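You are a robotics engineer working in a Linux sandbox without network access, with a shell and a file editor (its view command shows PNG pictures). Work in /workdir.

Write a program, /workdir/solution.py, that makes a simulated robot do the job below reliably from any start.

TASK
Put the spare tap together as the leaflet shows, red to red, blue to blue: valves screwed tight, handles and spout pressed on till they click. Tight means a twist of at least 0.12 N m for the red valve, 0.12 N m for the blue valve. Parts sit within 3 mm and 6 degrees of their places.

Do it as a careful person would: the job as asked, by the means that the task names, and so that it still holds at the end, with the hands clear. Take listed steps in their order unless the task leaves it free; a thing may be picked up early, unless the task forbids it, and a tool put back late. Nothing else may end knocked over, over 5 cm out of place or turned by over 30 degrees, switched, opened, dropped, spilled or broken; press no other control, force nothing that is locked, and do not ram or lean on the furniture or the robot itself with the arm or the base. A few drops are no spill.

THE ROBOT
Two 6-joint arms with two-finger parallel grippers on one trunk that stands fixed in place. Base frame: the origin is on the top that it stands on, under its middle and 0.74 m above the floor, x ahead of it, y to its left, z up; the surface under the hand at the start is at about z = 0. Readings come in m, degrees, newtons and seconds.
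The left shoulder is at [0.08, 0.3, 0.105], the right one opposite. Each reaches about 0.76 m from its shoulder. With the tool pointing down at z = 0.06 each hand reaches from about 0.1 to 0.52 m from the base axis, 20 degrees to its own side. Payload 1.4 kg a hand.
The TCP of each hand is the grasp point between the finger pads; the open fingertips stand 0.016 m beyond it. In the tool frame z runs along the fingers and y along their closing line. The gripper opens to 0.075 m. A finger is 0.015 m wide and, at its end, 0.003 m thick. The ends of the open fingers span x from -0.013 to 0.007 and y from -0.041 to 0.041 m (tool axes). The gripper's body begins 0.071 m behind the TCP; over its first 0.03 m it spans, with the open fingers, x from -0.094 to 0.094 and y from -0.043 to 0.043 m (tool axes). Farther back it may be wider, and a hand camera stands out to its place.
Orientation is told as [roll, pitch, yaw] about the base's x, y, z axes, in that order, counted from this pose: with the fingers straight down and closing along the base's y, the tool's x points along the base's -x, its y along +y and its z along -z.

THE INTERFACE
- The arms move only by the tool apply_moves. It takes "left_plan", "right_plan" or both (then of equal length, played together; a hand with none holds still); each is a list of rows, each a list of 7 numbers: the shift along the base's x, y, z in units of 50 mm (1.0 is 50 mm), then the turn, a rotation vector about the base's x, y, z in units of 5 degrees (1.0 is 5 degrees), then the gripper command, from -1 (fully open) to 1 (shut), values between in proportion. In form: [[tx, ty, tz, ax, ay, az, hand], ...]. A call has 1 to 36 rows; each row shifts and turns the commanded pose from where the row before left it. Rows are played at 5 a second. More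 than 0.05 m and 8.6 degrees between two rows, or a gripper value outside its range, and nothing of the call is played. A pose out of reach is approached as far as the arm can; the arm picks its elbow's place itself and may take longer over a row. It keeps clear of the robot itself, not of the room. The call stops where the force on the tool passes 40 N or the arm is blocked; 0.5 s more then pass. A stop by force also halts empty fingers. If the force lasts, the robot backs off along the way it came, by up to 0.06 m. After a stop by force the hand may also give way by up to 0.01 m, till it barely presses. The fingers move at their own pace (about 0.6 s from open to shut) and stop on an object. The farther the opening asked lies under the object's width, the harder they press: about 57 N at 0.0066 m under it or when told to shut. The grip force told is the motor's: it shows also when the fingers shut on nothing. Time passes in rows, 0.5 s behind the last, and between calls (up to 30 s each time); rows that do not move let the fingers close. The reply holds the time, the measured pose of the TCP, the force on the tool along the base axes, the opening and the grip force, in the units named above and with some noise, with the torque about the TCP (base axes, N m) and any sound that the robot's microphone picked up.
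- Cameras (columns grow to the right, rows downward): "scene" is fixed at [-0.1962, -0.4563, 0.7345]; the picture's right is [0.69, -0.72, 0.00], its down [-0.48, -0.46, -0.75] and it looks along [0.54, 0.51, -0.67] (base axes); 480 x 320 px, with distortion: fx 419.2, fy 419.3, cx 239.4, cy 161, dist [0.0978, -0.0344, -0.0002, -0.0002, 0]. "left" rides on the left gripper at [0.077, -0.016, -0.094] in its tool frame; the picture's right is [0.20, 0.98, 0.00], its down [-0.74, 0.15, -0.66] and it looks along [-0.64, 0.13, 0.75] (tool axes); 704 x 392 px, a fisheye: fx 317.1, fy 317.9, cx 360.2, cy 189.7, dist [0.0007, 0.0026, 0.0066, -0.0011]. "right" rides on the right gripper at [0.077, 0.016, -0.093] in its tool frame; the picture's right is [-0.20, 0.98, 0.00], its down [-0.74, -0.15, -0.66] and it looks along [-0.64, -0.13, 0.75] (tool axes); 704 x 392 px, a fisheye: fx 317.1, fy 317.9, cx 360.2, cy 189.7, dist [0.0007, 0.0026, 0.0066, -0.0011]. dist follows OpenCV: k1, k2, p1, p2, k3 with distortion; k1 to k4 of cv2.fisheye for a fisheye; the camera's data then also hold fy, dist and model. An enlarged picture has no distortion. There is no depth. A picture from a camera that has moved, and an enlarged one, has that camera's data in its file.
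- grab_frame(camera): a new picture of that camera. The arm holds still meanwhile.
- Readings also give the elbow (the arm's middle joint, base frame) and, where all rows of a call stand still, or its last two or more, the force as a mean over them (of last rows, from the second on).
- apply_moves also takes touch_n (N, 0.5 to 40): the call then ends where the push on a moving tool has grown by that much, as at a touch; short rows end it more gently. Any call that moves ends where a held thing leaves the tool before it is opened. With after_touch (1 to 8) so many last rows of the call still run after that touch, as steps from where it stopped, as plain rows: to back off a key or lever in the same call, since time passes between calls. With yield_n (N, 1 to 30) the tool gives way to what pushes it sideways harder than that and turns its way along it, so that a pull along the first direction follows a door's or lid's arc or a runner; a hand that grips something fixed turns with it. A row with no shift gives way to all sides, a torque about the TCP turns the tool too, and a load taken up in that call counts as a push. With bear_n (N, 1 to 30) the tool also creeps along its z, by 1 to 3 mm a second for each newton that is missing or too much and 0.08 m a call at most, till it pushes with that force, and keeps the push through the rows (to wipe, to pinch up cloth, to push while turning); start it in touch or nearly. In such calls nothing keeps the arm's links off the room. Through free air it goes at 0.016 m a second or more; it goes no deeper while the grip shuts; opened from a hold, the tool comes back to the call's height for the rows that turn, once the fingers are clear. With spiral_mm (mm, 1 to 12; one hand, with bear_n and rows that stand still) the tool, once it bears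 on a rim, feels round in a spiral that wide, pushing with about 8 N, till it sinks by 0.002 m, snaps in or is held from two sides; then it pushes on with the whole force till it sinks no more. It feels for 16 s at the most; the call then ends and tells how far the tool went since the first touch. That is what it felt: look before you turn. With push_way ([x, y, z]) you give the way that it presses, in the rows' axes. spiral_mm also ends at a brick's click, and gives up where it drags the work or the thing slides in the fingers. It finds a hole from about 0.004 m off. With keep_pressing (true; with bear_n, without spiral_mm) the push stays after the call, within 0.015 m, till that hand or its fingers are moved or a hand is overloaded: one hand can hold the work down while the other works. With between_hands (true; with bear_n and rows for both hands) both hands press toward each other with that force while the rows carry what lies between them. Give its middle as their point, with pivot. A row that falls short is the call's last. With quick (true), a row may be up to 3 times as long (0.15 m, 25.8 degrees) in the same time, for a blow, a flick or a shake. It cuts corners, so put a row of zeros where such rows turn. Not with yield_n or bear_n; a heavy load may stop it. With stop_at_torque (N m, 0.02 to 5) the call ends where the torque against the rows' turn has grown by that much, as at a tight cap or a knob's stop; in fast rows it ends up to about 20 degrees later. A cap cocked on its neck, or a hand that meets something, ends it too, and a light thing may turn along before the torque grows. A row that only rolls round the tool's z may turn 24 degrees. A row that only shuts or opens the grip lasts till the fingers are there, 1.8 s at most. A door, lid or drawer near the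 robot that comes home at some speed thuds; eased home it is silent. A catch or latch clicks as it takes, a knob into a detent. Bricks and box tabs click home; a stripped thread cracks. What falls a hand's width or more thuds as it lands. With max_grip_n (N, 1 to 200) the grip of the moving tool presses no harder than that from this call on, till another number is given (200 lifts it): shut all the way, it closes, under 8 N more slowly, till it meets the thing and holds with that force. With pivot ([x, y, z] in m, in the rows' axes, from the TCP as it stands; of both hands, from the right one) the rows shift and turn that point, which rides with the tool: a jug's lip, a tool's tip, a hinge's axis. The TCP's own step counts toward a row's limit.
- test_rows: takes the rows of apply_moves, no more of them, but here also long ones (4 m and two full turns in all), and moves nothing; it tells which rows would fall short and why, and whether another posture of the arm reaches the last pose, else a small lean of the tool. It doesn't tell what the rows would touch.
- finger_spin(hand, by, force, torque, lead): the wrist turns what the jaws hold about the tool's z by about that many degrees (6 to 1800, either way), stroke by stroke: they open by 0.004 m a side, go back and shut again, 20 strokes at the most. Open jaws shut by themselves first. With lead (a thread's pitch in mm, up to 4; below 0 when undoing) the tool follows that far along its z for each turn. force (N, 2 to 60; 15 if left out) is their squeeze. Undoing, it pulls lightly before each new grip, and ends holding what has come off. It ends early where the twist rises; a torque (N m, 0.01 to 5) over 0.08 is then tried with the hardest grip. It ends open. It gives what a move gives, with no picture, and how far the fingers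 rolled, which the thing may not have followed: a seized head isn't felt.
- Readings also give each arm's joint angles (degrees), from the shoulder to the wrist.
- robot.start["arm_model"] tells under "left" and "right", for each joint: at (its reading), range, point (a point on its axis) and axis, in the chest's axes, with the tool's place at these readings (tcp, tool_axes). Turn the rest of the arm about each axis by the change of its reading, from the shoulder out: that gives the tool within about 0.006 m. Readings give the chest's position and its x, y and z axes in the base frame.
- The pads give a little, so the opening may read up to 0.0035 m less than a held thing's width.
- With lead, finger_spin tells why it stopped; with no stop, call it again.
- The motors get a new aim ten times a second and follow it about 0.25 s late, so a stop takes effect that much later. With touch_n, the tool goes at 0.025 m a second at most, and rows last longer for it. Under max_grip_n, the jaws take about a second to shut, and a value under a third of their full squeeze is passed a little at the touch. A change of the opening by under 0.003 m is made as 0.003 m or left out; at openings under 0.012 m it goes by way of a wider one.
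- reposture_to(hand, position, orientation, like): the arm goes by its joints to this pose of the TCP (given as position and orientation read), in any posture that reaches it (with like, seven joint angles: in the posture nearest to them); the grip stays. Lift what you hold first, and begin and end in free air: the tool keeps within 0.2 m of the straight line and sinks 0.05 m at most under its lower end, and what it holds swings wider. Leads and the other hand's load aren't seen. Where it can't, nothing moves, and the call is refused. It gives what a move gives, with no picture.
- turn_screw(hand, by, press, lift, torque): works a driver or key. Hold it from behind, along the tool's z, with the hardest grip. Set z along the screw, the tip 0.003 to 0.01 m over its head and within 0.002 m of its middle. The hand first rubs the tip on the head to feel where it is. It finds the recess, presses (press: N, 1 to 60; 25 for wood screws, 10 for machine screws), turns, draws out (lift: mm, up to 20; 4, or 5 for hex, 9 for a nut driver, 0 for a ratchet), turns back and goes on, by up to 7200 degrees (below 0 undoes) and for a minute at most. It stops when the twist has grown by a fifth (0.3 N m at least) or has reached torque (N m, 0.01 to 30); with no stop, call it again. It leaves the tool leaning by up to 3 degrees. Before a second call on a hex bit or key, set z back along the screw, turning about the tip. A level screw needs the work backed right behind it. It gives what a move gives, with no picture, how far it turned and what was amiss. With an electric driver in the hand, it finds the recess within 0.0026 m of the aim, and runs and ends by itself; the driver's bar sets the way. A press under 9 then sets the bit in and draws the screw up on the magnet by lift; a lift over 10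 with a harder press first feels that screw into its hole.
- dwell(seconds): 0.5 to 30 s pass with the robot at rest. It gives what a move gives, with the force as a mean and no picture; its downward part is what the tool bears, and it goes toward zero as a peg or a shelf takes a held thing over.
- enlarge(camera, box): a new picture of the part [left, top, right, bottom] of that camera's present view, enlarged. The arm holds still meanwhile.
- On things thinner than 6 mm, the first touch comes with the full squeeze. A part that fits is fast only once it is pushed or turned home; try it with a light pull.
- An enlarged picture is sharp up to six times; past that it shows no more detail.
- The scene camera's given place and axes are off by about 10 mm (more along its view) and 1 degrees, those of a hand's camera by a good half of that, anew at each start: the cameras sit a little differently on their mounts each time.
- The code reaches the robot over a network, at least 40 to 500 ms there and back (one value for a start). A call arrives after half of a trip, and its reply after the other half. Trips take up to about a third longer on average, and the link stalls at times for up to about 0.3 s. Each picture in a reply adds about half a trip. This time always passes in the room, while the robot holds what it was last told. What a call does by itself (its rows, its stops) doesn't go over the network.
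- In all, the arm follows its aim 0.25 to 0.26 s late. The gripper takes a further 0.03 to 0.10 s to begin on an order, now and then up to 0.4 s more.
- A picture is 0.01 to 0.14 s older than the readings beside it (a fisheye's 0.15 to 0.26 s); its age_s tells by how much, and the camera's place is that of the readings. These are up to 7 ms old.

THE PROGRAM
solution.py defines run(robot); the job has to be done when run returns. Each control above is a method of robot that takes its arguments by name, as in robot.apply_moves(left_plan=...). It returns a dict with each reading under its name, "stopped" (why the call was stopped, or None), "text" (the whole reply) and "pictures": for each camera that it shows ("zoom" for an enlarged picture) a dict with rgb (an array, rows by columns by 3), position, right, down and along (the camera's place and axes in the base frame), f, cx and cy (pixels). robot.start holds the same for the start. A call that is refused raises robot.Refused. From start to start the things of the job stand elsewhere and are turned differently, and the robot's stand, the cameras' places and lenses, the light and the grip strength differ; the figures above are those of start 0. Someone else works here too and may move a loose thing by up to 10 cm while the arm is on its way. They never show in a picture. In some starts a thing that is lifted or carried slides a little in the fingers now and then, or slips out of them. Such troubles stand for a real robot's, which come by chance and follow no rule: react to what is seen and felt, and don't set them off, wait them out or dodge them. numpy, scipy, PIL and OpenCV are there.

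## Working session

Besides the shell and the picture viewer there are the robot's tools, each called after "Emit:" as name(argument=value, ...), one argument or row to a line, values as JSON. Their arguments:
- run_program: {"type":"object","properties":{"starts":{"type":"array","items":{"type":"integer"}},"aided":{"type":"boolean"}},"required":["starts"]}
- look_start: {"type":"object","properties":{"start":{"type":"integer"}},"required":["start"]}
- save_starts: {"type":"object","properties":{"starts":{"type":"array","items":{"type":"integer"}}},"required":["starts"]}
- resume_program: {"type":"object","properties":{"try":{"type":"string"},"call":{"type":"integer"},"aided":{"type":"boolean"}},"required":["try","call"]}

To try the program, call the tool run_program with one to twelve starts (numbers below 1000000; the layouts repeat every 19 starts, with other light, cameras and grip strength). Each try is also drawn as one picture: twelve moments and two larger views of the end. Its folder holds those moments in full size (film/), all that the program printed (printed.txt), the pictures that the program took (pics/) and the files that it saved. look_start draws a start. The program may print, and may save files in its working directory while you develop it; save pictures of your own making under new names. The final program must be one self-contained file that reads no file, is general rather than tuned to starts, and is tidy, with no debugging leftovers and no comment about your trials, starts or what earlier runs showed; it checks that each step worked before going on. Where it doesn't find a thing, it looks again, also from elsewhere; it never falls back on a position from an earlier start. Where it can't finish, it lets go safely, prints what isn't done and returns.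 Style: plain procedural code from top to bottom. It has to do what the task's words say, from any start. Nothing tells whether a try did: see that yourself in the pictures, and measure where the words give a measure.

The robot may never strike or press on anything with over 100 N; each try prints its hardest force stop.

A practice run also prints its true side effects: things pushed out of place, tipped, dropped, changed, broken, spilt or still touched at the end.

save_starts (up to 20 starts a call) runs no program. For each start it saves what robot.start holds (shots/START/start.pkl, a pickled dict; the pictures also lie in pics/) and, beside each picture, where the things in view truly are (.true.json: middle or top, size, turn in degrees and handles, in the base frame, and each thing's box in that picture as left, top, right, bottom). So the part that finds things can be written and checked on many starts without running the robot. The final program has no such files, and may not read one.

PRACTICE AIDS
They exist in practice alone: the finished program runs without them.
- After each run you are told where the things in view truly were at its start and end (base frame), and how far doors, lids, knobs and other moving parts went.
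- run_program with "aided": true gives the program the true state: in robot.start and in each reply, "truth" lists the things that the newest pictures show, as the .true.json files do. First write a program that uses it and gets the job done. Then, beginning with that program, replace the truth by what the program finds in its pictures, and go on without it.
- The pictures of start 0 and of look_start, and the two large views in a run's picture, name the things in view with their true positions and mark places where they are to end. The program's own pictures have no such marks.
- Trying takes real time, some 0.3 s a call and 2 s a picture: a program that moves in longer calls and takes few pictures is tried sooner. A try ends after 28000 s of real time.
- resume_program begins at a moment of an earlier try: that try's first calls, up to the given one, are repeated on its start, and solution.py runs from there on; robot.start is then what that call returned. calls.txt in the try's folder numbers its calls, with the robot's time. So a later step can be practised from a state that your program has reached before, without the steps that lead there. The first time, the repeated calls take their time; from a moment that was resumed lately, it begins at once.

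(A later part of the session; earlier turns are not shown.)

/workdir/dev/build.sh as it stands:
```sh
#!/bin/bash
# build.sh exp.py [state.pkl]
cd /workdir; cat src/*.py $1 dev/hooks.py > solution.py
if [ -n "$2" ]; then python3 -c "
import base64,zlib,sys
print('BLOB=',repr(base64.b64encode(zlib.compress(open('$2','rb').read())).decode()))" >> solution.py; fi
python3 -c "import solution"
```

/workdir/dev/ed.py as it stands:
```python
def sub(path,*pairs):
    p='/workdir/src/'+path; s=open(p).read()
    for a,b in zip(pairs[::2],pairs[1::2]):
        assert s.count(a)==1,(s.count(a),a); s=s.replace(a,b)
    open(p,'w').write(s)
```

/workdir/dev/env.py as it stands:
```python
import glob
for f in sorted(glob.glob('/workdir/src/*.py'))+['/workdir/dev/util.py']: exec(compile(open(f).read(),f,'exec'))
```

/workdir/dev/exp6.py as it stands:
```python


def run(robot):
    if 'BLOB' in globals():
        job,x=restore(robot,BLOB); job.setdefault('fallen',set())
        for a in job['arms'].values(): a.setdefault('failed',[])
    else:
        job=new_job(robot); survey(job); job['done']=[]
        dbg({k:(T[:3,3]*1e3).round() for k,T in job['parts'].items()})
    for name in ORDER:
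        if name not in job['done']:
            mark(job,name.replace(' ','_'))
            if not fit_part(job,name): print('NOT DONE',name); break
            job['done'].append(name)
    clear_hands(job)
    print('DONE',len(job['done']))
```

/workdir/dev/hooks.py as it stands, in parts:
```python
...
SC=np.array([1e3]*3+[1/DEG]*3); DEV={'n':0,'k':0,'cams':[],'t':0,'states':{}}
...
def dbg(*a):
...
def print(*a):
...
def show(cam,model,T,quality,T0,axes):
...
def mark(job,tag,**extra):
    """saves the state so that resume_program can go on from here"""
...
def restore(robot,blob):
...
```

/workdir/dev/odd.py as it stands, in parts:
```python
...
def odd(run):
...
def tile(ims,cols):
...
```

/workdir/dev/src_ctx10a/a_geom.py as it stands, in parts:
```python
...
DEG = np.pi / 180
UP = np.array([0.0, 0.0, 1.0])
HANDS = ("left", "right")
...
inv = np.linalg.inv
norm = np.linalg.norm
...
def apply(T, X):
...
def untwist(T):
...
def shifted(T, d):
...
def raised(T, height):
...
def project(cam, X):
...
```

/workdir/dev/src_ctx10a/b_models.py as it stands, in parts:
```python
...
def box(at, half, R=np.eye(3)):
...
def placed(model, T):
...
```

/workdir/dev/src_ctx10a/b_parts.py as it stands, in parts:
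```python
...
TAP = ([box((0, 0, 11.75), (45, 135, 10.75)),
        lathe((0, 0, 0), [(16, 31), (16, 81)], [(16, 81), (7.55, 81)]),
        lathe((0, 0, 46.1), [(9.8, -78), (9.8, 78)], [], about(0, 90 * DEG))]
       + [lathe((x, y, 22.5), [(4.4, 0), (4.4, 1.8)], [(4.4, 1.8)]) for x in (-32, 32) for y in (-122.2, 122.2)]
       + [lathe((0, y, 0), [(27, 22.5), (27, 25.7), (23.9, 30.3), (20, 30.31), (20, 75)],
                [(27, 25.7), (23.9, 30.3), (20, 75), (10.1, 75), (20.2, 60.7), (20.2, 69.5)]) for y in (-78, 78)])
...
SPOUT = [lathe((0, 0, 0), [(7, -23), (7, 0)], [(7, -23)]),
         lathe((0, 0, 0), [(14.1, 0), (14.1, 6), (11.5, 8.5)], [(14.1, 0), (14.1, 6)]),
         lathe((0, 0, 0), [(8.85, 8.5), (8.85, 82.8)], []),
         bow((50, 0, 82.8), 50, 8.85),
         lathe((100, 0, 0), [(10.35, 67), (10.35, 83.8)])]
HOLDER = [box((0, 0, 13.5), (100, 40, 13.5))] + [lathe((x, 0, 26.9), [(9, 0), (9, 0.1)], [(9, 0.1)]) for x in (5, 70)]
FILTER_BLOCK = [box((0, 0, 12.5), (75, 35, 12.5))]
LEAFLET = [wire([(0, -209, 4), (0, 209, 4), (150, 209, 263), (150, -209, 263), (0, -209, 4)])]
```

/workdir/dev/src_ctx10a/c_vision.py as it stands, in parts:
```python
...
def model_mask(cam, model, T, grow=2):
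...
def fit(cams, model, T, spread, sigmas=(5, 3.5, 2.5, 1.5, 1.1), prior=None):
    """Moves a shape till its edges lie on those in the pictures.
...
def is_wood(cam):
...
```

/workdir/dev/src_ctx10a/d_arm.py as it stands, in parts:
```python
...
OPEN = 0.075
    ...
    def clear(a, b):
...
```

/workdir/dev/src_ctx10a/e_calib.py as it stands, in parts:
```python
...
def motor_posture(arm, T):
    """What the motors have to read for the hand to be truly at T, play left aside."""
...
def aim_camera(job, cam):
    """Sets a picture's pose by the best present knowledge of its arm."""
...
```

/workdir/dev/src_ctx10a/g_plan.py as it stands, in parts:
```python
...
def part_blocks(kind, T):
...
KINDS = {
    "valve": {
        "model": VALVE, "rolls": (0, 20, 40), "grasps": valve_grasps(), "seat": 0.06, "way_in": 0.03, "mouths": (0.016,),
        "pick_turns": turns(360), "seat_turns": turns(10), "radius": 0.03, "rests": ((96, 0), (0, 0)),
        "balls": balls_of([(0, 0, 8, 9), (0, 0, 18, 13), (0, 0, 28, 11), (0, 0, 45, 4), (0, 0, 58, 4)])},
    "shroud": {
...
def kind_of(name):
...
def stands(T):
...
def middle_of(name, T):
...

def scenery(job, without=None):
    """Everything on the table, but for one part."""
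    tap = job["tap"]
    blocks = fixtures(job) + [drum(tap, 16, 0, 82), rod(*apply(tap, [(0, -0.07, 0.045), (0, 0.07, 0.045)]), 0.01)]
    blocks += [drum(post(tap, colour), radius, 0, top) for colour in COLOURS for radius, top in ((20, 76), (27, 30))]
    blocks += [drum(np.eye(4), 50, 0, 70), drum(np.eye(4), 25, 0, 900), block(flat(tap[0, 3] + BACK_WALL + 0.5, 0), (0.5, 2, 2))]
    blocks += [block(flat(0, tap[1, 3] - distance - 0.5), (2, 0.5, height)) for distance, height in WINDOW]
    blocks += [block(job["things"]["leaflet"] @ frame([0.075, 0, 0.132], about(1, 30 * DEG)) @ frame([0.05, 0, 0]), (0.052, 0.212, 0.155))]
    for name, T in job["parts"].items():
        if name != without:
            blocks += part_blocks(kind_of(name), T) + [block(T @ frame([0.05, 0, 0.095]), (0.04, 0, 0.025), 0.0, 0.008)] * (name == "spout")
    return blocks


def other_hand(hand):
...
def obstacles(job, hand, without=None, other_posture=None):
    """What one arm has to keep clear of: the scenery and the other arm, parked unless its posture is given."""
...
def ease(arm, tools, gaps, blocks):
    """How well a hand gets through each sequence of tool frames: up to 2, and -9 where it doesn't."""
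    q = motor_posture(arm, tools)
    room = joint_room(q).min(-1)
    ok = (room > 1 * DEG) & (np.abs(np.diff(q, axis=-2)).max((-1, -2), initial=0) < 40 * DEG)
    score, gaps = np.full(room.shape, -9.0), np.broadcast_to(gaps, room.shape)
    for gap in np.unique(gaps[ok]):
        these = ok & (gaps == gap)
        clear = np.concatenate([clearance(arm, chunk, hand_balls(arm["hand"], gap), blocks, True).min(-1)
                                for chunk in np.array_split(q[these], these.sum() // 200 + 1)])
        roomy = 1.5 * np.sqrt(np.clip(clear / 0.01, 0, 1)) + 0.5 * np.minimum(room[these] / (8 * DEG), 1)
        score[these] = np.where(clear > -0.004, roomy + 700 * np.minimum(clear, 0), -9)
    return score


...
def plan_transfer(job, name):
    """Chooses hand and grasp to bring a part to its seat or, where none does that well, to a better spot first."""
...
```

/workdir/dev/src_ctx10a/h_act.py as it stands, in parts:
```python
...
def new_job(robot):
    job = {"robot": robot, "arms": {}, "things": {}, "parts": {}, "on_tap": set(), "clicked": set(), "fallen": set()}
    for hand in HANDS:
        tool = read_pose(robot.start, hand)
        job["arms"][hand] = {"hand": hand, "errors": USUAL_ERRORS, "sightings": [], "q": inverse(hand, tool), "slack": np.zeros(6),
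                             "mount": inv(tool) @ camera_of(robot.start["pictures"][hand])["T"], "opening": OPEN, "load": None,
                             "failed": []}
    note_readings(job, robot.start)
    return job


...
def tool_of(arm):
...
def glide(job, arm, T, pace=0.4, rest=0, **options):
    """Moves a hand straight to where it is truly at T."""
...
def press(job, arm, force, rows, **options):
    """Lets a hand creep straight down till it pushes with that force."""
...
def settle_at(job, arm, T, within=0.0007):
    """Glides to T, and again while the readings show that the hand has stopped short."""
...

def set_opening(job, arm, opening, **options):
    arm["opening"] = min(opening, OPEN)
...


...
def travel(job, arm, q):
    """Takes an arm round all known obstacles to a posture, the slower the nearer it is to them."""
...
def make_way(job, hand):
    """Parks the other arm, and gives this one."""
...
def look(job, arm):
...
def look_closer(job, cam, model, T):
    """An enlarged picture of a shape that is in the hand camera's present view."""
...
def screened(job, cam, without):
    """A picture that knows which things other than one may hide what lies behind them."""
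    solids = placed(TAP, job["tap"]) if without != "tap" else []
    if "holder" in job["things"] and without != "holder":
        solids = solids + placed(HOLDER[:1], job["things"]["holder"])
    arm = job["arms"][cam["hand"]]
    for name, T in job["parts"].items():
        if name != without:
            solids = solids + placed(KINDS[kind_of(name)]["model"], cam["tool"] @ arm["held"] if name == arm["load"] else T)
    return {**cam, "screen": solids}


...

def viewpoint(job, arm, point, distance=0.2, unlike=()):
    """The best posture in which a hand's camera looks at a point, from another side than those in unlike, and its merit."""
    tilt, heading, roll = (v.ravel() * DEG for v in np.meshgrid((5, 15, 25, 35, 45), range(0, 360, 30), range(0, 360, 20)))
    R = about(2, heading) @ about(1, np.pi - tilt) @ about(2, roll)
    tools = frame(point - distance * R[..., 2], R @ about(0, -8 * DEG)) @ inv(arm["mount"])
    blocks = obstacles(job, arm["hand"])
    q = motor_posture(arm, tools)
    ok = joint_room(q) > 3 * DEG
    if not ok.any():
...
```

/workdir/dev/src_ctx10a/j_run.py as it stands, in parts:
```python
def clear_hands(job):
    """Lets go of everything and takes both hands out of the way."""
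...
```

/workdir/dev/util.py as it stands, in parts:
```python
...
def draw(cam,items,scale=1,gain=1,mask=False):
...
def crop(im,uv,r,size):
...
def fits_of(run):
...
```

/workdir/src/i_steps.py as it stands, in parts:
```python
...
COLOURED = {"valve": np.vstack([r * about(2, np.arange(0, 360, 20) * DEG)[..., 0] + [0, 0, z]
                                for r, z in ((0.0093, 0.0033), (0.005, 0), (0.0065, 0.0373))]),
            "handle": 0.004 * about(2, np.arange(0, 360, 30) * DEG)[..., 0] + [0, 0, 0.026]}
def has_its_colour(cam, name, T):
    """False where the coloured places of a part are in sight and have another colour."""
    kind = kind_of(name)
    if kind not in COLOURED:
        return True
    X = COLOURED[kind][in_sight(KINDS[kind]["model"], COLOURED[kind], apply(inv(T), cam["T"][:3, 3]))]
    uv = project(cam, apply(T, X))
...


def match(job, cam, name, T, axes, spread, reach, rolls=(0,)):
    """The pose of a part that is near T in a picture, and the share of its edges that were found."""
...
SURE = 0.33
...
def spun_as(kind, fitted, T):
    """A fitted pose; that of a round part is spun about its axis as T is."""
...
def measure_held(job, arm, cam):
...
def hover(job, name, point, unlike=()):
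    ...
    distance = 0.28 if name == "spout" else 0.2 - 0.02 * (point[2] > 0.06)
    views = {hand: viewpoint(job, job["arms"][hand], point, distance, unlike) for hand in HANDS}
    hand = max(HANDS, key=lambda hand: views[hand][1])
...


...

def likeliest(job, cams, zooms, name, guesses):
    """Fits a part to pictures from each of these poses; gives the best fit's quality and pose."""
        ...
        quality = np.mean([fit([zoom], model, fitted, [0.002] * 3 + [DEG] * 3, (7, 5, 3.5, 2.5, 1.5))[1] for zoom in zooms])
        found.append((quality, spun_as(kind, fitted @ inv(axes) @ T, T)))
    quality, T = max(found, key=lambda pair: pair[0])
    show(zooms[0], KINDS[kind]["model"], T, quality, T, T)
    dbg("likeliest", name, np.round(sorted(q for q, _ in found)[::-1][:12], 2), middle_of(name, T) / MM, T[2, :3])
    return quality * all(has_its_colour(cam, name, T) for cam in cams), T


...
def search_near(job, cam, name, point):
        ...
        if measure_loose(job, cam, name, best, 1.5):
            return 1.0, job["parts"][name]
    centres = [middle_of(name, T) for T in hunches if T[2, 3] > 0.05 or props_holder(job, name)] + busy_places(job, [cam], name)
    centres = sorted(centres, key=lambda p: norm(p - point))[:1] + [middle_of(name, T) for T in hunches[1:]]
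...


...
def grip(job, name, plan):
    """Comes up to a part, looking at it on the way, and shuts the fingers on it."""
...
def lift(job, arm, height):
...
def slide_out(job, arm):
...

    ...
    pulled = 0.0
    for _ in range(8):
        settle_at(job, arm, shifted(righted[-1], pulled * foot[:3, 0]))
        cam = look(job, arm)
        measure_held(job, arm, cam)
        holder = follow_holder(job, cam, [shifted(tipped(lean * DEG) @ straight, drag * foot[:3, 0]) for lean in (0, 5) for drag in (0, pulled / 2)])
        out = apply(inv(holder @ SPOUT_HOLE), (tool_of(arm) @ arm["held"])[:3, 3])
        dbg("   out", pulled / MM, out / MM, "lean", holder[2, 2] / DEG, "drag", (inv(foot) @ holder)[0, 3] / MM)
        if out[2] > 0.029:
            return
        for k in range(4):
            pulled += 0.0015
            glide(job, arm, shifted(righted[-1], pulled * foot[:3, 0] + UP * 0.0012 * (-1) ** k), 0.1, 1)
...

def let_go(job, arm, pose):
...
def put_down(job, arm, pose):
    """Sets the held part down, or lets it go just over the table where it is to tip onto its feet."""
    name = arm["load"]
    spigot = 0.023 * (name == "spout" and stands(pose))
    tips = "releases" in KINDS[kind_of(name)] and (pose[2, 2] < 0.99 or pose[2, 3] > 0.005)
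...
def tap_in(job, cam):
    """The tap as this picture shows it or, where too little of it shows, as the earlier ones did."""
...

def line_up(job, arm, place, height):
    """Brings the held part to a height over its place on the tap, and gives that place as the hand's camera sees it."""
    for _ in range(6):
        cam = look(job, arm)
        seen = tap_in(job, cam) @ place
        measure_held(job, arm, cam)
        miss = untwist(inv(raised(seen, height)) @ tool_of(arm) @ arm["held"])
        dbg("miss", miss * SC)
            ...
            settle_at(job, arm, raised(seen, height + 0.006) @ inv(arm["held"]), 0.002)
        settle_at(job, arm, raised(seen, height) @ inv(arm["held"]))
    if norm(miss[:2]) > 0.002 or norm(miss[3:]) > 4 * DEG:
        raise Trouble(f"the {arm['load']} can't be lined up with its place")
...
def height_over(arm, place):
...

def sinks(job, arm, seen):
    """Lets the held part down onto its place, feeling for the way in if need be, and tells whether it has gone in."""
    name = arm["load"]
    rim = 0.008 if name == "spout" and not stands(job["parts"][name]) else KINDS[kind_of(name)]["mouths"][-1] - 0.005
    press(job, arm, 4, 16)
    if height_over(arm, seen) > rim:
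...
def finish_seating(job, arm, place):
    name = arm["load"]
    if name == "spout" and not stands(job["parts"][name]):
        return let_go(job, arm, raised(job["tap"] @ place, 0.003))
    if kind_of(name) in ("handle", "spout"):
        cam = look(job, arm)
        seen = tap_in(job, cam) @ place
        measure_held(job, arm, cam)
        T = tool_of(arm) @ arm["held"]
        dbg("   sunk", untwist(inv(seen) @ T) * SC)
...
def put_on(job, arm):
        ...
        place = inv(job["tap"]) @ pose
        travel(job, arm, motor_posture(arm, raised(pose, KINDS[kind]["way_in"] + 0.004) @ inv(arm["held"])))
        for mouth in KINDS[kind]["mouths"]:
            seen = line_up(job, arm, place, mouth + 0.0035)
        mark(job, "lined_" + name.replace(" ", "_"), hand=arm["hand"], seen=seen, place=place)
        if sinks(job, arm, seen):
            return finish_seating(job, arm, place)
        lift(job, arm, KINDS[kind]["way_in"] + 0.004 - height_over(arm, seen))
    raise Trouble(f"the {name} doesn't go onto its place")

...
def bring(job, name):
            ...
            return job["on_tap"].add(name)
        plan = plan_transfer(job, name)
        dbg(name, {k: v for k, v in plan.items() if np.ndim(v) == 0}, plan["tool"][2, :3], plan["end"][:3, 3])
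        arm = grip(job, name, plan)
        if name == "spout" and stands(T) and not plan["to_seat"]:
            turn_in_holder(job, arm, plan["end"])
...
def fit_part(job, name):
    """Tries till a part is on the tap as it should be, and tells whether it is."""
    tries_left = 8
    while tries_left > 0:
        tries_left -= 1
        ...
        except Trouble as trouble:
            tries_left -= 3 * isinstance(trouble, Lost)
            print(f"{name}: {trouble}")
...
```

```bash
cd /workdir; cat > /tmp/e.py <<'E'
exec(open('dev/ed.py').read())
sub('g_plan.py','''    for name, T in job["parts"].items():
        if name != without:
            blocks +=''','''    for name, T in present_poses(job).items():
        if name != without:
            blocks +=''',
'''def scenery(job, without=None):''','''def present_poses(job):
    return job["parts"] | {arm["load"]: tool_of(arm) @ arm["held"] for arm in job["arms"].values() if arm["load"]}


def scenery(job, without=None):''')
sub('b_parts.py','''FILTER_BLOCK =''','''SHUT_HAND = [box((-6, 0, -15), (13, 13, 31)), box((-22, 0, -45), (30, 25, 15)), box((-44, 0, -100), (51, 43, 42))]
FILTER_BLOCK =''')
sub('h_act.py','''"clicked": set(), "fallen": set()}''','''"clicked": set(), "fallen": set(), "doubts": []}''',
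'''    if "holder" in job["things"] and without != "holder":
        solids = solids + placed(HOLDER[:1], job["things"]["holder"])
    arm = job["arms"][cam["hand"]]
    for name, T in job["parts"].items():
        if name != without:
            solids = solids + placed(KINDS[kind_of(name)]["model"], cam["tool"] @ arm["held"] if name == arm["load"] else T)
    return {**cam, "screen": solids}
''','''    for name, model in (("holder", HOLDER[:1]), ("kit", FILTER_BLOCK)):
        if name in job["things"] and name != without:
            solids += placed(model, job["things"][name])
    for name, T in present_poses(job).items():
        if name != without:
            solids += placed(KINDS[kind_of(name)]["model"], T)
    other = job["arms"][other_hand(cam["hand"])]
    return {**cam, "screen": solids + placed(SHUT_HAND, tool_of(other)) * bool(other["load"])}
''',
'''def viewpoint(job, arm, point, distance=0.2, unlike=()):
    """The best posture in which a hand's camera looks at a point, from another side than those in unlike, and its merit."""
    tilt, heading, roll = (v.ravel() * DEG for v in np.meshgrid((5, 15, 25, 35, 45), range(0, 360, 30), range(0, 360, 20)))
''','''def viewpoint(arm, point, distance, blocks, unlike=(), tilts=(5, 15, 25, 35, 45)):
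    """The best posture in which a hand's camera looks at a point, from another side than those in unlike, and its merit."""
    tilt, heading, roll = (v.ravel() * DEG for v in np.meshgrid(tilts, range(0, 360, 30), range(0, 360, 20)))
''','''    blocks = obstacles(job, arm["hand"])
    q = motor_posture(arm, tools)
''','''    q = motor_posture(arm, tools)
''',
'''def set_opening(''','''def shift_load(job, arm, way):
    glide(job, arm, shifted(tool_of(arm), way), 0.3, 2)


def settle_load(job, arm, pose):
    """Brings the held part to a pose; what the sticking wrist leaves undone of a turn is made up for by a shift."""
    settle_at(job, arm, pose @ inv(arm["held"]))
    for _ in range(3):
        miss = (pose - tool_of(arm) @ arm["held"])[:3, 3]
        if norm(miss[:2]) > 0.0007:
            shift_load(job, arm, miss)


def set_opening(''')
sub('i_steps.py','''    """False where the coloured places of a part are in sight and have another colour."""
    kind = kind_of(name)
    if kind not in COLOURED:
        return True
''','''    """False where the coloured places of a part are in sight and have another colour, or where wood shows in place of its chrome."""
    kind = kind_of(name)
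    covered = model_mask(cam, KINDS[kind]["model"], T, 0) & ~cam["hidden"]
    if kind != "valve" and (is_wood(cam) & covered).sum() > 0.5 * covered.sum():
        return False
    if kind not in COLOURED:
        return True
''',
'''{hand: viewpoint(job, job["arms"][hand], point, distance, unlike) for hand in HANDS}''','''{hand: viewpoint(job["arms"][hand], point, distance, obstacles(job, hand), unlike) for hand in HANDS}''',
'''        found.append((quality, spun_as(kind, fitted @ inv(axes) @ T, T)))
''','''        T = spun_as(kind, fitted @ inv(axes) @ T, T)
        found.append((quality * trust(job, name, T) * all(has_its_colour(cam, name, T) for cam in cams), T))
''','''    return quality * all(has_its_colour(cam, name, T) for cam in cams), T
''','''    return quality, T
''',
'''def likeliest(''','''def trust(job, name, T):
    """A sighting counts the less, the oftener the part couldn't be taken when it seemed to lie like that."""
    return 0.87 ** sum(other == name and norm(middle_of(name, T) - middle_of(name, pose)) < 0.025 and T[:3, 2] @ pose[:3, 2] > 0.9
                       for other, pose in job["doubts"])


def likeliest(''',
'''            return 1.0, job["parts"][name]
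''','''            return 0.65 * trust(job, name, job["parts"][name]), job["parts"][name]
''',
'''        plan = plan_transfer(job, name)
        dbg(name, {k: v for k, v in plan.items() if np.ndim(v) == 0}, plan["tool"][2, :3], plan["end"][:3, 3])
        arm = grip(job, name, plan)
''','''        job["doubts"].append((name, T))
        plan = plan_transfer(job, name)
        dbg(name, {k: v for k, v in plan.items() if np.ndim(v) == 0}, plan["tool"][2, :3], plan["end"][:3, 3])
        arm = grip(job, name, plan)
        job["doubts"].clear()
''',
'''    tries_left = 8
''','''    tries_left = 12
''','3 * isinstance(trouble, Lost)','4 * isinstance(trouble, Lost)',
'''def line_up(job, arm, place, height):
    """Brings the held part to a height over its place on the tap, and gives that place as the hand's camera sees it."""
    for _ in range(6):
        cam = look(job, arm)
        seen = tap_in(job, cam) @ place
        measure_held(job, arm, cam)
''','''def sight_place(job, arm, place, helper=None):
    """Measures the held part, and gives its place on the tap as the hand's camera sees it; a helper's camera may look on from aside."""
    cam = look(job, arm)
    tap = tap_in(job, cam)
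    measure_held(job, arm, cam)
    if helper is not None:
        from_camera, aside = inv(cam["T"]) @ tap, look(job, helper)
        sighted = tap_in(job, aside)
        tap = aim_camera(job, cam)["T"] @ from_camera
        aside["T"] = tap @ inv(sighted) @ aside["T"]
        name, T = arm["load"], cam["tool"] @ arm["held"]
        model, T = KINDS[kind_of(name)]["model"], match(job, aside, name, T, T, (3, 3, 3, 2, 2, 2), 12)[0]
        views = [screened(job, view, name) for view in (cam, aside, {**look_closer(job, aside, model, T), "T": aside["T"]})]
        T, quality, _ = fit(views, model, T, [0.003] * 3 + [2 * DEG] * 3, (7, 5, 3.5, 2.5, 1.5, 1.1))
        show(views[2], model, T, quality, cam["tool"] @ arm["held"], cam["tool"] @ arm["held"])
        show(views[0], model, T, quality, cam["tool"] @ arm["held"], cam["tool"] @ arm["held"])
        if quality > SURE:
            arm["held"] = inv(cam["tool"]) @ T
    return tap @ place


def line_up(job, arm, place, height, helper=None):
    """Brings the held part to a height over its place on the tap, and gives that place as the hand's camera sees it."""
    for _ in range(6):
        seen = sight_place(job, arm, place, helper)
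''',
'''        settle_at(job, arm, raised(seen, height) @ inv(arm["held"]))
''','''        settle_load(job, arm, raised(seen, height))
''',
'''def sinks(job, arm, seen):
    """Lets the held part down onto its place, feeling for the way in if need be, and tells whether it has gone in."""
    name = arm["load"]
    rim = 0.008 if name == "spout" and not stands(job["parts"][name]) else KINDS[kind_of(name)]["mouths"][-1] - 0.005
    press''','''def onlooker(job, arm, point):
    """The other arm, brought to where its camera sees a point under the held part from aside; None where it has no room."""
    helper, name = job["arms"][other_hand(arm["hand"])], arm["load"]
    lowered = raised(tool_of(arm) @ arm["held"], -KINDS[kind_of(name)]["way_in"])
    blocks = obstacles(job, helper["hand"], None, arm["q"]) + part_blocks(kind_of(name), lowered)
    views = [viewpoint(helper, point, distance, blocks, tilts=(40, 50, 60)) for distance in (0.24, 0.3)]
    q, merit = max(views, key=lambda view: view[1])
    dbg("onlooker", [round(view[1], 2) for view in views])
    if merit < -4:
        return None
    helper["opening"] = OPEN
    travel(job, helper, q)
    return helper


def goes_into_socket(job, arm, place):
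    """Lets a spout that is held by the fingertips down in small steps, and tells whether it has gone into its socket.

    Held so, its spigot is out of the hand's own view, so the other hand looks on."""
    helper = onlooker(job, arm, (job["tap"] @ place)[:3, 3] + 0.02 * UP)
    seen = line_up(job, arm, place, 0.0275, helper)
    mark(job, "lined_lying", hand=arm["hand"], seen=seen, place=place)
    for _ in range(11):
        if height_over(arm, seen) > 0.007:
            shift_load(job, arm, [*(seen - tool_of(arm) @ arm["held"])[:2, 3], -0.002])
    if height_over(arm, sight_place(job, arm, place, helper)) > 0.012:
        press(job, arm, 5, 10, spiral_mm=3)
    T = inv(sight_place(job, arm, place, helper)) @ tool_of(arm) @ arm["held"]
    dbg("socket", untwist(T) * SC)
    return T[2, 3] < 0.012 and norm(T[:2, 3]) < 0.005


def sinks(job, arm, place):
    """Lets the held part down onto its place, feeling for the way in if need be, and tells whether it has gone in."""
    name = arm["load"]
    for mouth in KINDS[kind_of(name)]["mouths"]:
        seen = line_up(job, arm, place, mouth + 0.0035)
    mark(job, "lined_" + name.replace(" ", "_"), hand=arm["hand"], seen=seen, place=place)
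    rim = mouth - 0.005
    press''',
'''    if name == "spout" and not stands(job["parts"][name]):
        return let_go(job, arm, raised(job["tap"] @ place, 0.003))
    if kind_of(name) in ("handle", "spout"):
        cam = look(job, arm)
        seen = tap_in(job, cam) @ place
        measure_held(job, arm, cam)
''','''    if kind_of(name) in ("handle", "spout"):
        seen = sight_place(job, arm, place)
''',
'''        travel(job, arm, motor_posture(arm, raised(pose, KINDS[kind]["way_in"] + 0.004) @ inv(arm["held"])))
        for mouth in KINDS[kind]["mouths"]:
            seen = line_up(job, arm, place, mouth + 0.0035)
        mark(job, "lined_" + name.replace(" ", "_"), hand=arm["hand"], seen=seen, place=place)
        if sinks(job, arm, seen):
            return finish_seating(job, arm, place)
        lift(job, arm, KINDS[kind]["way_in"] + 0.004 - height_over(arm, seen))
''','''        travel(job, make_way(job, arm["hand"]), motor_posture(arm, raised(pose, KINDS[kind]["way_in"] + 0.004) @ inv(arm["held"])))
        mark(job, "over_" + name.replace(" ", "_"), hand=arm["hand"], place=place)
        if name == "spout" and not stands(job["parts"][name]):
            if goes_into_socket(job, arm, place):
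                return let_go(job, arm, raised(job["tap"] @ place, 0.003))
        elif sinks(job, arm, place):
            return finish_seating(job, arm, place)
        lift(job, arm, KINDS[kind]["way_in"] + 0.004 - height_over(arm, job["tap"] @ place))
''',
'''            name = arm["load"]
            spots, costs''','''            name = make_way(job, arm["hand"])["load"]
            spots, costs''')
E
python3 /tmp/e.py; python3 --version; ls runs/039_start41/*.pkl runs/032_start7/*.pkl runs/032_start12/*.pkl; grep "mark tossed_spout" runs/032_*/log.txt; cat dev/exp7.py
```

```text
Python 3.13.15
runs/032_start12/dev.pkl
runs/032_start12/state_lined_blue_shroud.pkl
runs/032_start12/state_lined_red_handle.pkl
runs/032_start12/state_lined_red_valve.pkl
runs/032_start12/state_lined_spout.pkl
runs/032_start12/state_on_blue_shroud.pkl
runs/032_start12/state_on_red_handle.pkl
runs/032_start12/state_on_red_valve.pkl
runs/032_start12/state_on_spout.pkl
runs/032_start12/state_tossed_blue_shroud.pkl
runs/032_start12/state_tossed_red_handle.pkl
runs/032_start12/state_tossed_red_shroud.pkl
runs/032_start12/state_tossed_red_valve.pkl
runs/032_start12/state_tossed_spout.pkl
runs/032_start7/dev.pkl
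runs/032_start7/state_lined_blue_shroud.pkl
runs/032_start7/state_lined_red_handle.pkl
runs/032_start7/state_lined_red_shroud.pkl
runs/032_start7/state_lined_red_valve.pkl
runs/032_start7/state_lined_spout.pkl
runs/032_start7/state_on_blue_shroud.pkl
runs/032_start7/state_on_red_handle.pkl
runs/032_start7/state_on_red_shroud.pkl
runs/032_start7/state_on_red_valve.pkl
runs/032_start7/state_on_spout.pkl
runs/032_start7/state_tossed_blue_shroud.pkl
runs/032_start7/state_tossed_red_handle.pkl
runs/032_start7/state_tossed_red_shroud.pkl
runs/032_start7/state_tossed_red_valve.pkl
runs/032_start7/state_tossed_spout.pkl
runs/039_start41/dev.pkl
runs/039_start41/state_blue_handle.pkl
runs/039_start41/state_blue_shroud.pkl
runs/039_start41/state_blue_valve.pkl
runs/039_start41/state_lined_blue_handle.pkl
runs/039_start41/state_lined_blue_shroud.pkl
runs/039_start41/state_lined_blue_valve.pkl
runs/039_start41/state_lined_red_handle.pkl
runs/039_start41/state_lined_red_shroud.pkl
runs/039_start41/state_lined_red_valve.pkl
runs/039_start41/state_lined_spout.pkl
runs/039_start41/state_on_blue_handle.pkl
runs/039_start41/state_on_blue_shroud.pkl
runs/039_start41/state_on_blue_valve.pkl
runs/039_start41/state_on_red_handle.pkl
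runs/039_start41/state_on_red_shroud.pkl
runs/039_start41/state_on_red_valve.pkl
runs/039_start41/state_on_spout.pkl
runs/039_start41/state_red_handle.pkl
runs/039_start41/state_red_shroud.pkl
runs/039_start41/state_red_valve.pkl
runs/039_start41/state_spout.pkl
runs/032_start12/log.txt:== mark tossed_spout call 57 t 92.6
runs/032_start16/log.txt:== mark tossed_spout call 54 t 100.7
runs/032_start7/log.txt:== mark tossed_spout call 56 t 87.4
runs/032_start8/log.txt:== mark tossed_spout call 57 t 99.0


def run(robot):
    job=new_job(robot); survey(job); job['done']=[]
    dbg({k:(T[:3,3]*1e3).round() for k,T in job['parts'].items()})
    mark(job,'spout')
    print(fit_part(job,'spout'))
    for h in HANDS: make_way(job,h)
```

```bash
cd /workdir; cat > dev/exp14.py <<'E'


def run(robot):
    job,x=restore(robot,BLOB); job.setdefault('doubts',[]); job.setdefault('fallen',set())
    for a in job['arms'].values(): a.setdefault('failed',[])
    print(fit_part(job,'spout'))
    clear_hands(job)
E
sed -i "s/job.setdefault('fallen',set())$/job.setdefault('fallen',set()); job.setdefault('doubts',[])/" dev/exp6.py; dev/build.sh dev/exp14.py runs/032_start7/state_tossed_spout.pkl; cat dev/seg.sh
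```

```text
#!/bin/bash
# seg.sh run from to : compact log between two patterns
awk -v a="$2" -v b="$3" '$0~a{p=1} p&&$0~b&&!($0~a){exit} p' runs/$1/log.txt | grep -v "fit tap\|^miss\|^   at \|^stroke\|^twist\|push \|holder rise" | sed -e "s/'opening': //; s/'width': //; s/'cost': //; s/'seats': //; s/'hand': //; s/'score': //" -E -e 's/([0-9]\.[0-9]{2})[0-9]+/\1/g; s/ +/ /g; s/ moved//; s/ fit//' | cut -c1-${4:-170}
```

Emit:
resume_program(
  try="032_start7",
  call=56,
)

```text
start 7: the program ran to its end; ended at 303 s after 137 calls; force stops 0; side effects: none; picture: runs/041_start7/film.png
truly, at the start (base frame, m): valve shroud middle [0.154, 0.21, 0.014], turned -95.0 degrees; valve shroud middle [0.222, 0.313, 0.014], turned 171.0 degrees; red valve middle [0.229, -0.169, 0.013], turned -93.0 degrees; red cross handle middle [0.564, 0.314, 0.014], turned 150.0 degrees; blue valve middle [0.209, -0.047, 0.011], turned 172.0 degrees; blue cross handle middle [0.383, -0.042, 0.014], turned 135.0 degrees; swan spout middle [0.368, -0.153, 0.089], turned -97.0 degrees; valve holder middle [0.415, -0.23, 0.014], turned -93.0 degrees; filter spout middle [0.387, 0.448, 0.085], turned -30.0 degrees; spout holder middle [0.36, 0.48, 0.013], turned -90.0 degrees; hose connector middle [0.32, 0.48, 0.036], turned -90.0 degrees; flow knob middle [0.23, 0.48, 0.011], turned -90.0 degrees; filter housing middle [0.425, 0.585, 0.051], turned -90.0 degrees; filter housing middle [0.33, 0.585, 0.051], turned -90.0 degrees; tap leaflet middle [0.583, -0.019, 0.133], turned -92.0 degrees; filter housing middle [0.235, 0.585, 0.051], turned -90.0 degrees
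truly, at the end (base frame, m): valve shroud middle [0.154, 0.21, 0.014], turned -95.0 degrees; valve shroud middle [0.222, 0.313, 0.014], turned 171.0 degrees; red valve middle [0.229, -0.169, 0.013], turned -93.0 degrees; red cross handle middle [0.564, 0.314, 0.014], turned 150.0 degrees; blue valve middle [0.209, -0.047, 0.011], turned 172.0 degrees; blue cross handle middle [0.383, -0.042, 0.014], turned 135.0 degrees; swan spout middle [0.241, -0.02, 0.145], turned -90.0 degrees; filter spout middle [0.387, 0.448, 0.085], turned -30.0 degrees; hose connector middle [0.32, 0.48, 0.036], turned -90.0 degrees; flow knob middle [0.23, 0.48, 0.011], turned -90.0 degrees; filter housing middle [0.235, 0.585, 0.051], turned -90.0 degrees; filter housing middle [0.33, 0.585, 0.051], turned -90.0 degrees; spout holder middle [0.36, 0.48, 0.013], turned -90.0 degrees; filter housing middle [0.425, 0.585, 0.051], turned -90.0 degrees; valve holder middle [0.416, -0.231, 0.014], turned -92.0 degrees
#192 True
```

```bash
cd /workdir; awk '/onlooker/{p=1} p' runs/041_start7/log.txt | cut -c1-150 | head -70
```

```text
onlooker [-0.02, 0.37]
   d025 fit tap q=0.68 n=275 moved [ 0.2  0.5  1.5  0.4  0.7 -0.1]
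   d026 fit spout q=0.54 n=184 moved [-3.1 -1.  -0.7  1.2  1.8 -2.8]
   d027 fit spout q=0.50 n=235 moved [ 0.7 -0.  -1.  -1.1 -0.6 -0.1]
   d028 fit tap q=0.74 n=433 moved [ 1.9 -3.5  1.3 -1.   0.6  0.5]
   d029 fit spout q=0.68 n=164 moved [ 0.8  6.8  1.5  2.4 -1.9 -1. ]
   d030 fit spout q=0.66 n=359 moved [ 0.6  7.5  1.   2.1 -1.8 -1.7]
   d031 fit spout q=0.66 n=185 moved [ 0.6  7.5  1.   2.1 -1.8 -1.7]
miss [ 0.96  5.26  4.01  2.79 -0.57 -4.71]
   d032 fit tap q=0.71 n=268 moved [ 1.   0.  -0.5  0.4  0.7 -0.1]
   d033 fit spout q=0.62 n=184 moved [-1.  -0.1 -1.6 -0.1 -0.3  0.6]
   d034 fit spout q=0.60 n=233 moved [ 0.1  0.   0.3  0.3  0.  -0. ]
   d035 fit tap q=0.75 n=440 moved [ 0.3 -1.7 -1.2 -0.3  0.5  0. ]
   d036 fit spout q=0.69 n=167 moved [ 0.1  1.1  0.5  1.2 -0.2  0.2]
   d037 fit spout q=0.66 n=373 moved [-0.2  0.9  0.1  0.3 -0.1 -0.2]
   d038 fit spout q=0.66 n=184 moved [-0.2  0.9  0.1  0.3 -0.1 -0.2]
miss [ 0.95 -0.4  -0.42  0.57 -0.07  0.59]
   d039 fit tap q=0.71 n=260 moved [ 0.8 -0.2  0.1  0.4  0.6 -0.2]
   d040 fit spout q=0.64 n=184 moved [-0.6 -0.3 -0.4 -0.1  0.3  0.2]
   d041 fit spout q=0.61 n=233 moved [ 0.2  0.1  0.3  0.2 -0.  -0. ]
   d042 fit tap q=0.75 n=440 moved [ 0.3 -1.2 -0.9 -0.2  0.3 -0. ]
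   d043 fit spout q=0.70 n=167 moved [ 0.1  1.3  0.6  1.3 -0.1  0.1]
   d044 fit spout q=0.67 n=372 moved [-0.1  1.   0.   0.4 -0.2 -0.2]
   d045 fit spout q=0.67 n=183 moved [-0.1  1.   0.   0.4 -0.2 -0.2]
miss [ 0.51 -0.33 -0.5   0.09  0.09  0.13]
== mark lined_lying call 129 t 198.5
   at [ 0.73 -0.57 27.    0.09  0.09  0.13]
   at [ 0.29 -0.4  25.57  0.06  0.26  0.27]
   at [ 0.47 -0.48 24.06  0.1  -0.03  0.38]
   at [ 0.79 -0.22 22.41  0.11 -0.14  0.36]
   at [ 0.3   0.01 21.02  0.09 -0.03  0.48]
   at [ 0.24 -0.78 18.91 -0.   -0.04  0.38]
   at [ 0.03 -0.08 18.13 -0.5  -0.13  0.36]
   at [ 0.17 -0.53 18.   -0.88 -0.32  0.22]
   at [ 0.53 -0.64 17.79 -1.28 -0.37  0.2 ]
   at [ 0.55 -0.83 17.55 -1.68 -0.4   0.  ]
   at [ 0.2  -2.02 17.53 -2.45 -0.67  0.04]
   d046 fit tap q=0.73 n=286 moved [ 0.1  0.3 -0.7 -0.1  0.2  0.2]
   d047 fit spout q=0.65 n=187 moved [-0.7 -0.3 -0.2 -0.2 -0.7 -0.4]
   d048 fit spout q=0.60 n=235 moved [-0.1 -0.  -0.2  0.   0.1  0.2]
   d049 fit tap q=0.75 n=437 moved [ 0.2 -0.9 -0.7 -0.1  0.2  0. ]
   d050 fit spout q=0.67 n=161 moved [ 0.   1.2 -4.4  1.6  0.6  0.1]
   d051 fit spout q=0.59 n=363 moved [-0.4  1.  -4.9  2.3  0.8  0.7]
   d052 fit spout q=0.59 n=185 moved [-0.4  1.  -4.9  2.3  0.8  0.7]
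   at [-0.3   0.5  12.46 -0.42 -0.22  0.01]
   #145 right {'bear_n': 5, 'spiral_mm': 3} F [-0.9, 2.1, 2.9] gap 0.0166 | the right tool went since the first touch: [0.0007, -0.0019, -0.0006]
   d053 fit tap q=0.70 n=305 moved [ 3.6 -1.8 -2.2 -0.1 -0.4 -0.1]
   d054 fit spout q=0.46 n=220 moved [-8.4  5.3  3.8 -0.1  4.1 -2.5]
   d055 fit spout q=0.42 n=291 moved [ 2.2 -0.3  3.8  0.7 -0.8 -1.6]
   d056 fit tap q=0.75 n=422 moved [-0.  -0.4 -0.5 -0.   0.3  0. ]
   d057 fit spout q=0.63 n=171 moved [ 5.6  5.9 -3.4  0.4 -0.4 -3.3]
   d058 fit spout q=0.64 n=351 moved [ 4.5 13.2 -2.5  4.3  0.3 -5.2]
   d059 fit spout q=0.64 n=190 moved [ 4.5 13.2 -2.5  4.3  0.3 -5.2]
socket [-0.13  0.67  3.03 -1.54 -0.12 -8.5 ]
   d060 fit tap q=0.71 n=314 moved [ 1.   0.2  1.3 -0.4  0.3  0.3]
   d061 fit spout q=0.63 n=158 moved [-1.6  2.6 -1.7  0.9 -2.  -4.7]
   d062 fit spout q=0.63 n=158 moved [-1.6  2.6 -1.7  0.9 -2.  -4.7]
   d063 fit spout q=0.63 n=158 moved [-1.6  2.8 -1.7  1.  -1.9 -5. ]
   d064 fit spout q=0.66 n=402 moved [-1.1  1.2  1.2 -0.3 -0.1 -0.3]
spout {'opening': 0.046, 'width': 0.018, 'cost': 0.07777777777777778, 'seats': True, 'score': 1.8668700443747448, 'hand': 'right', 'to_seat': True} [ 
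   d065 fit spout q=0.62 n=221 moved [-0.4 -1.8 -1.1  0.3  0.1 -0.1]
   d066 fit spout q=0.66 n=270 moved [ 0.3 -0.3  0.1 -0.1 -0.3  0. ]
   d067 fit spout q=0.69 n=250 moved [-0.5 -0.1 -0.1  0.3  0.3  0. ]
   d068 fit spout q=0.66 n=285 moved [ 0.3 -0.2  0.2 -0.3 -0.1 -0.1]
gap 0.017 0.018 [-0.5 -0.3  0.5]
   d069 fit spout q=0.64 n=195 moved [-0.8 -0.6 -0.5  1.   0.3  1.6]
   d070 fit spout q=0.61 n=179 moved [ 0.4  0.5 -0.2 -0.4 -0.2 -0.2]
== mark over_spout call 171 t 271.6
   d071 fit tap q=0.65 n=329 moved [-1.6  0.9  1.   0.6  1.1  0.2]
   d072 fit spout q=0.66 n=193 moved [-0.2 -0.4  0.1  0.5  0.3 -0.1]
```

```bash
cd /workdir; r=runs/041_start7; python3 dev/sheet.py v/a.jpg 3 528 $r/d044_* $r/d051_* $r/d058_* $r/d045_* $r/d052_* $r/d049_*
```

```text
(no output)
```

View /workdir/v/a.jpg

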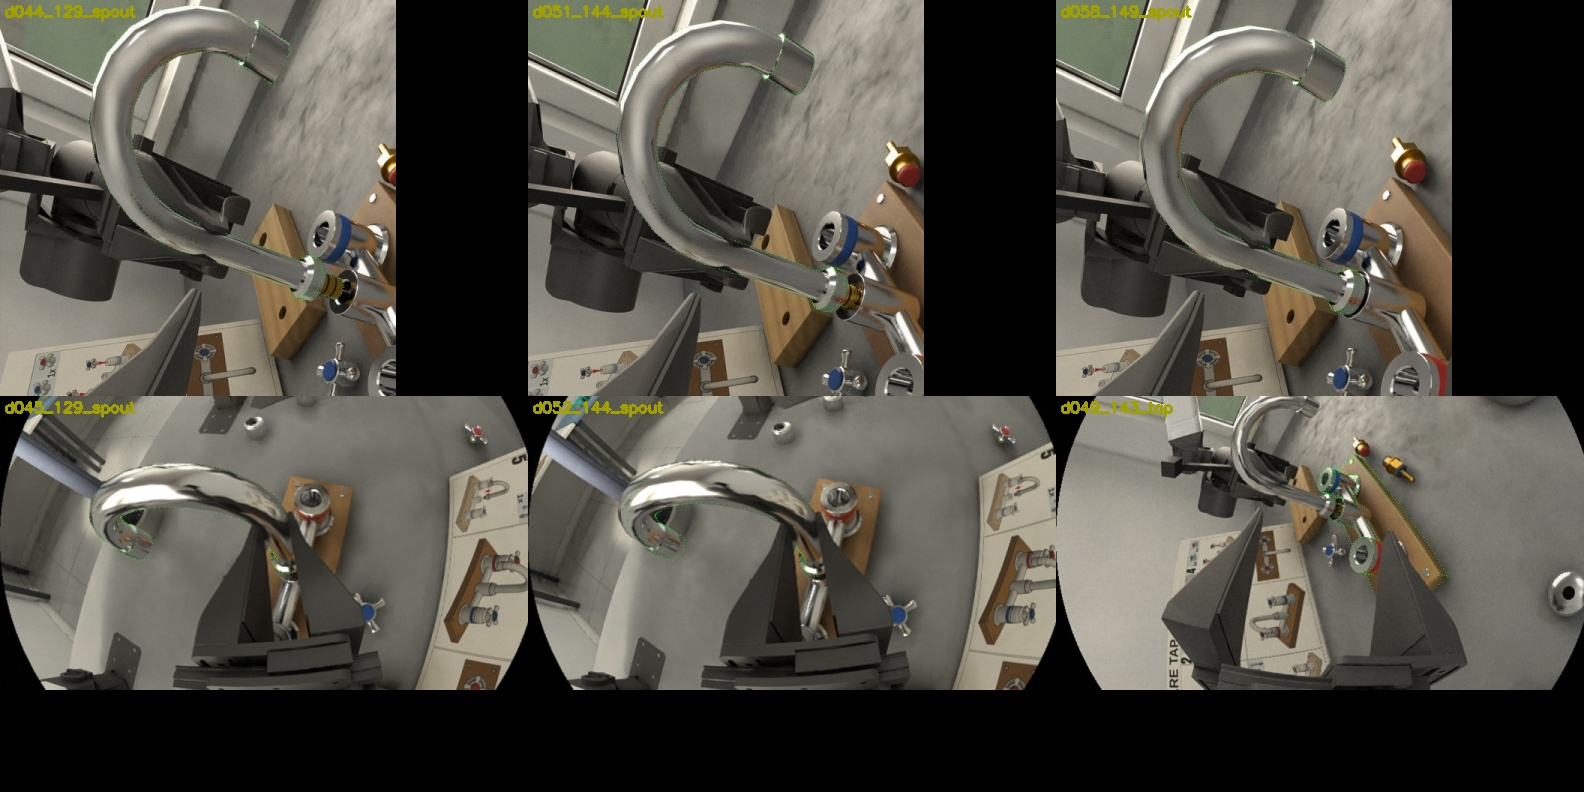

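```bash
cd /workdir; cat > /tmp/t.py <<'E'
exec(open('dev/odd.py').read())
job,fits=fits_of('041_start7'); ims=[]
for f in fits:
    if f['k'] in(44,51,58):
        c=f['cam']
        for T in(f['T0'],f['T']):
            ims.append(crop(draw(c,[(SPOUT,T),(TAP,job['tap'])],2,1.2),2*project(c,apply(T,[0,0,0])),150,400))
tile(ims[::2]+ims[1::2],3)
E
python3 /tmp/t.py
```

```text
(no output)
```

View /workdir/v/a.jpg

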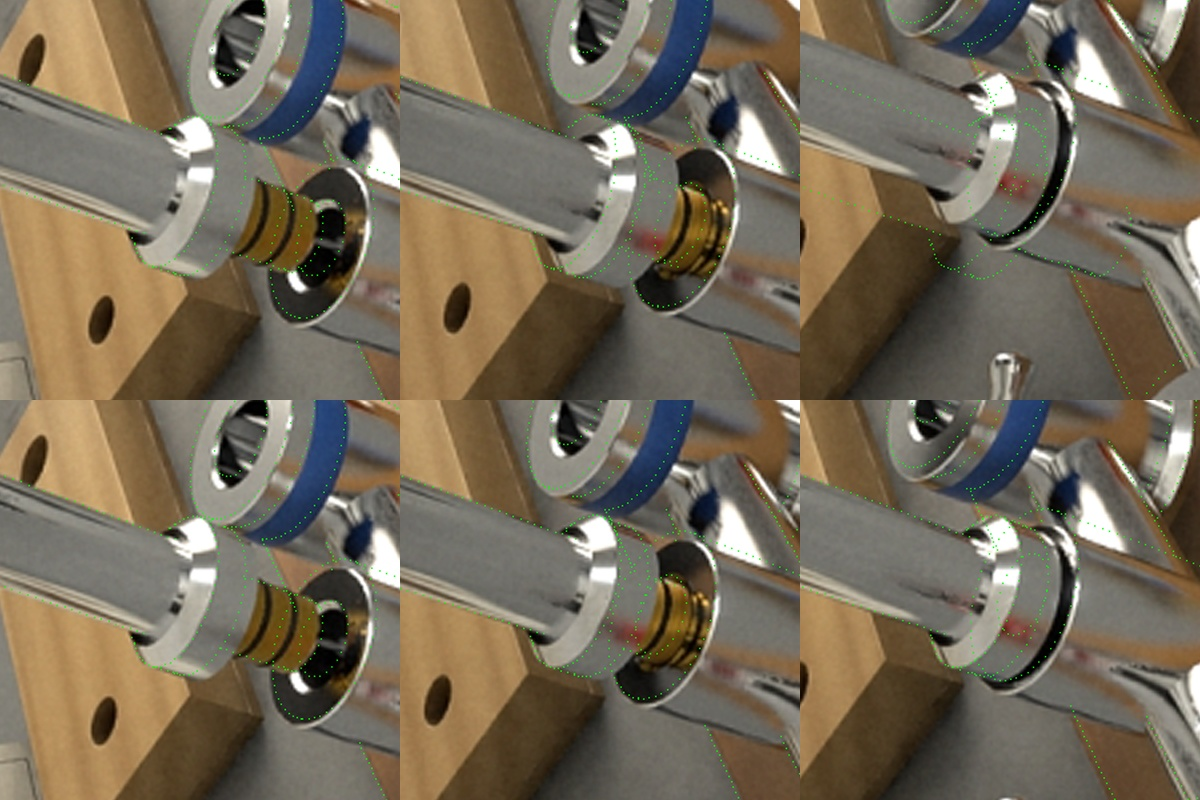

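```bash
cd /workdir; cat > /tmp/e.py <<'E'
exec(open('dev/ed.py').read())
sub('i_steps.py','''    for _ in range(11):
        if height_over(arm, seen) > 0.007:
            shift_load(job, arm, [*(seen - tool_of(arm) @ arm["held"])[:2, 3], -0.002])
    if height_over(arm, sight_place(job, arm, place, helper)) > 0.012:
        press(job, arm, 5, 10, spiral_mm=3)
    T = inv(sight_place(job, arm, place, helper)) @ tool_of(arm) @ arm["held"]
    dbg("socket", untwist(T) * SC)
    return T[2, 3] < 0.012 and norm(T[:2, 3]) < 0.005
''','''    for _ in range(8):
        shift_load(job, arm, [*(seen - tool_of(arm) @ arm["held"])[:2, 3], -0.002])
        dbg("   step", untwist(inv(seen) @ tool_of(arm) @ arm["held"]) * SC)
    for options in ({}, {"spiral_mm": 3}):
        press(job, arm, 4, 10, **options)
        off = inv(sight_place(job, arm, place, helper)) @ tool_of(arm) @ arm["held"]
        dbg("socket", untwist(off) * SC)
        if off[2, 3] < 0.011 and norm(off[:2, 3]) < 0.005:
            return True
    return False
''')
E
python3 /tmp/e.py; dev/build.sh dev/exp14.py runs/039_start41/state_spout.pkl
```

```text
(no output)
```

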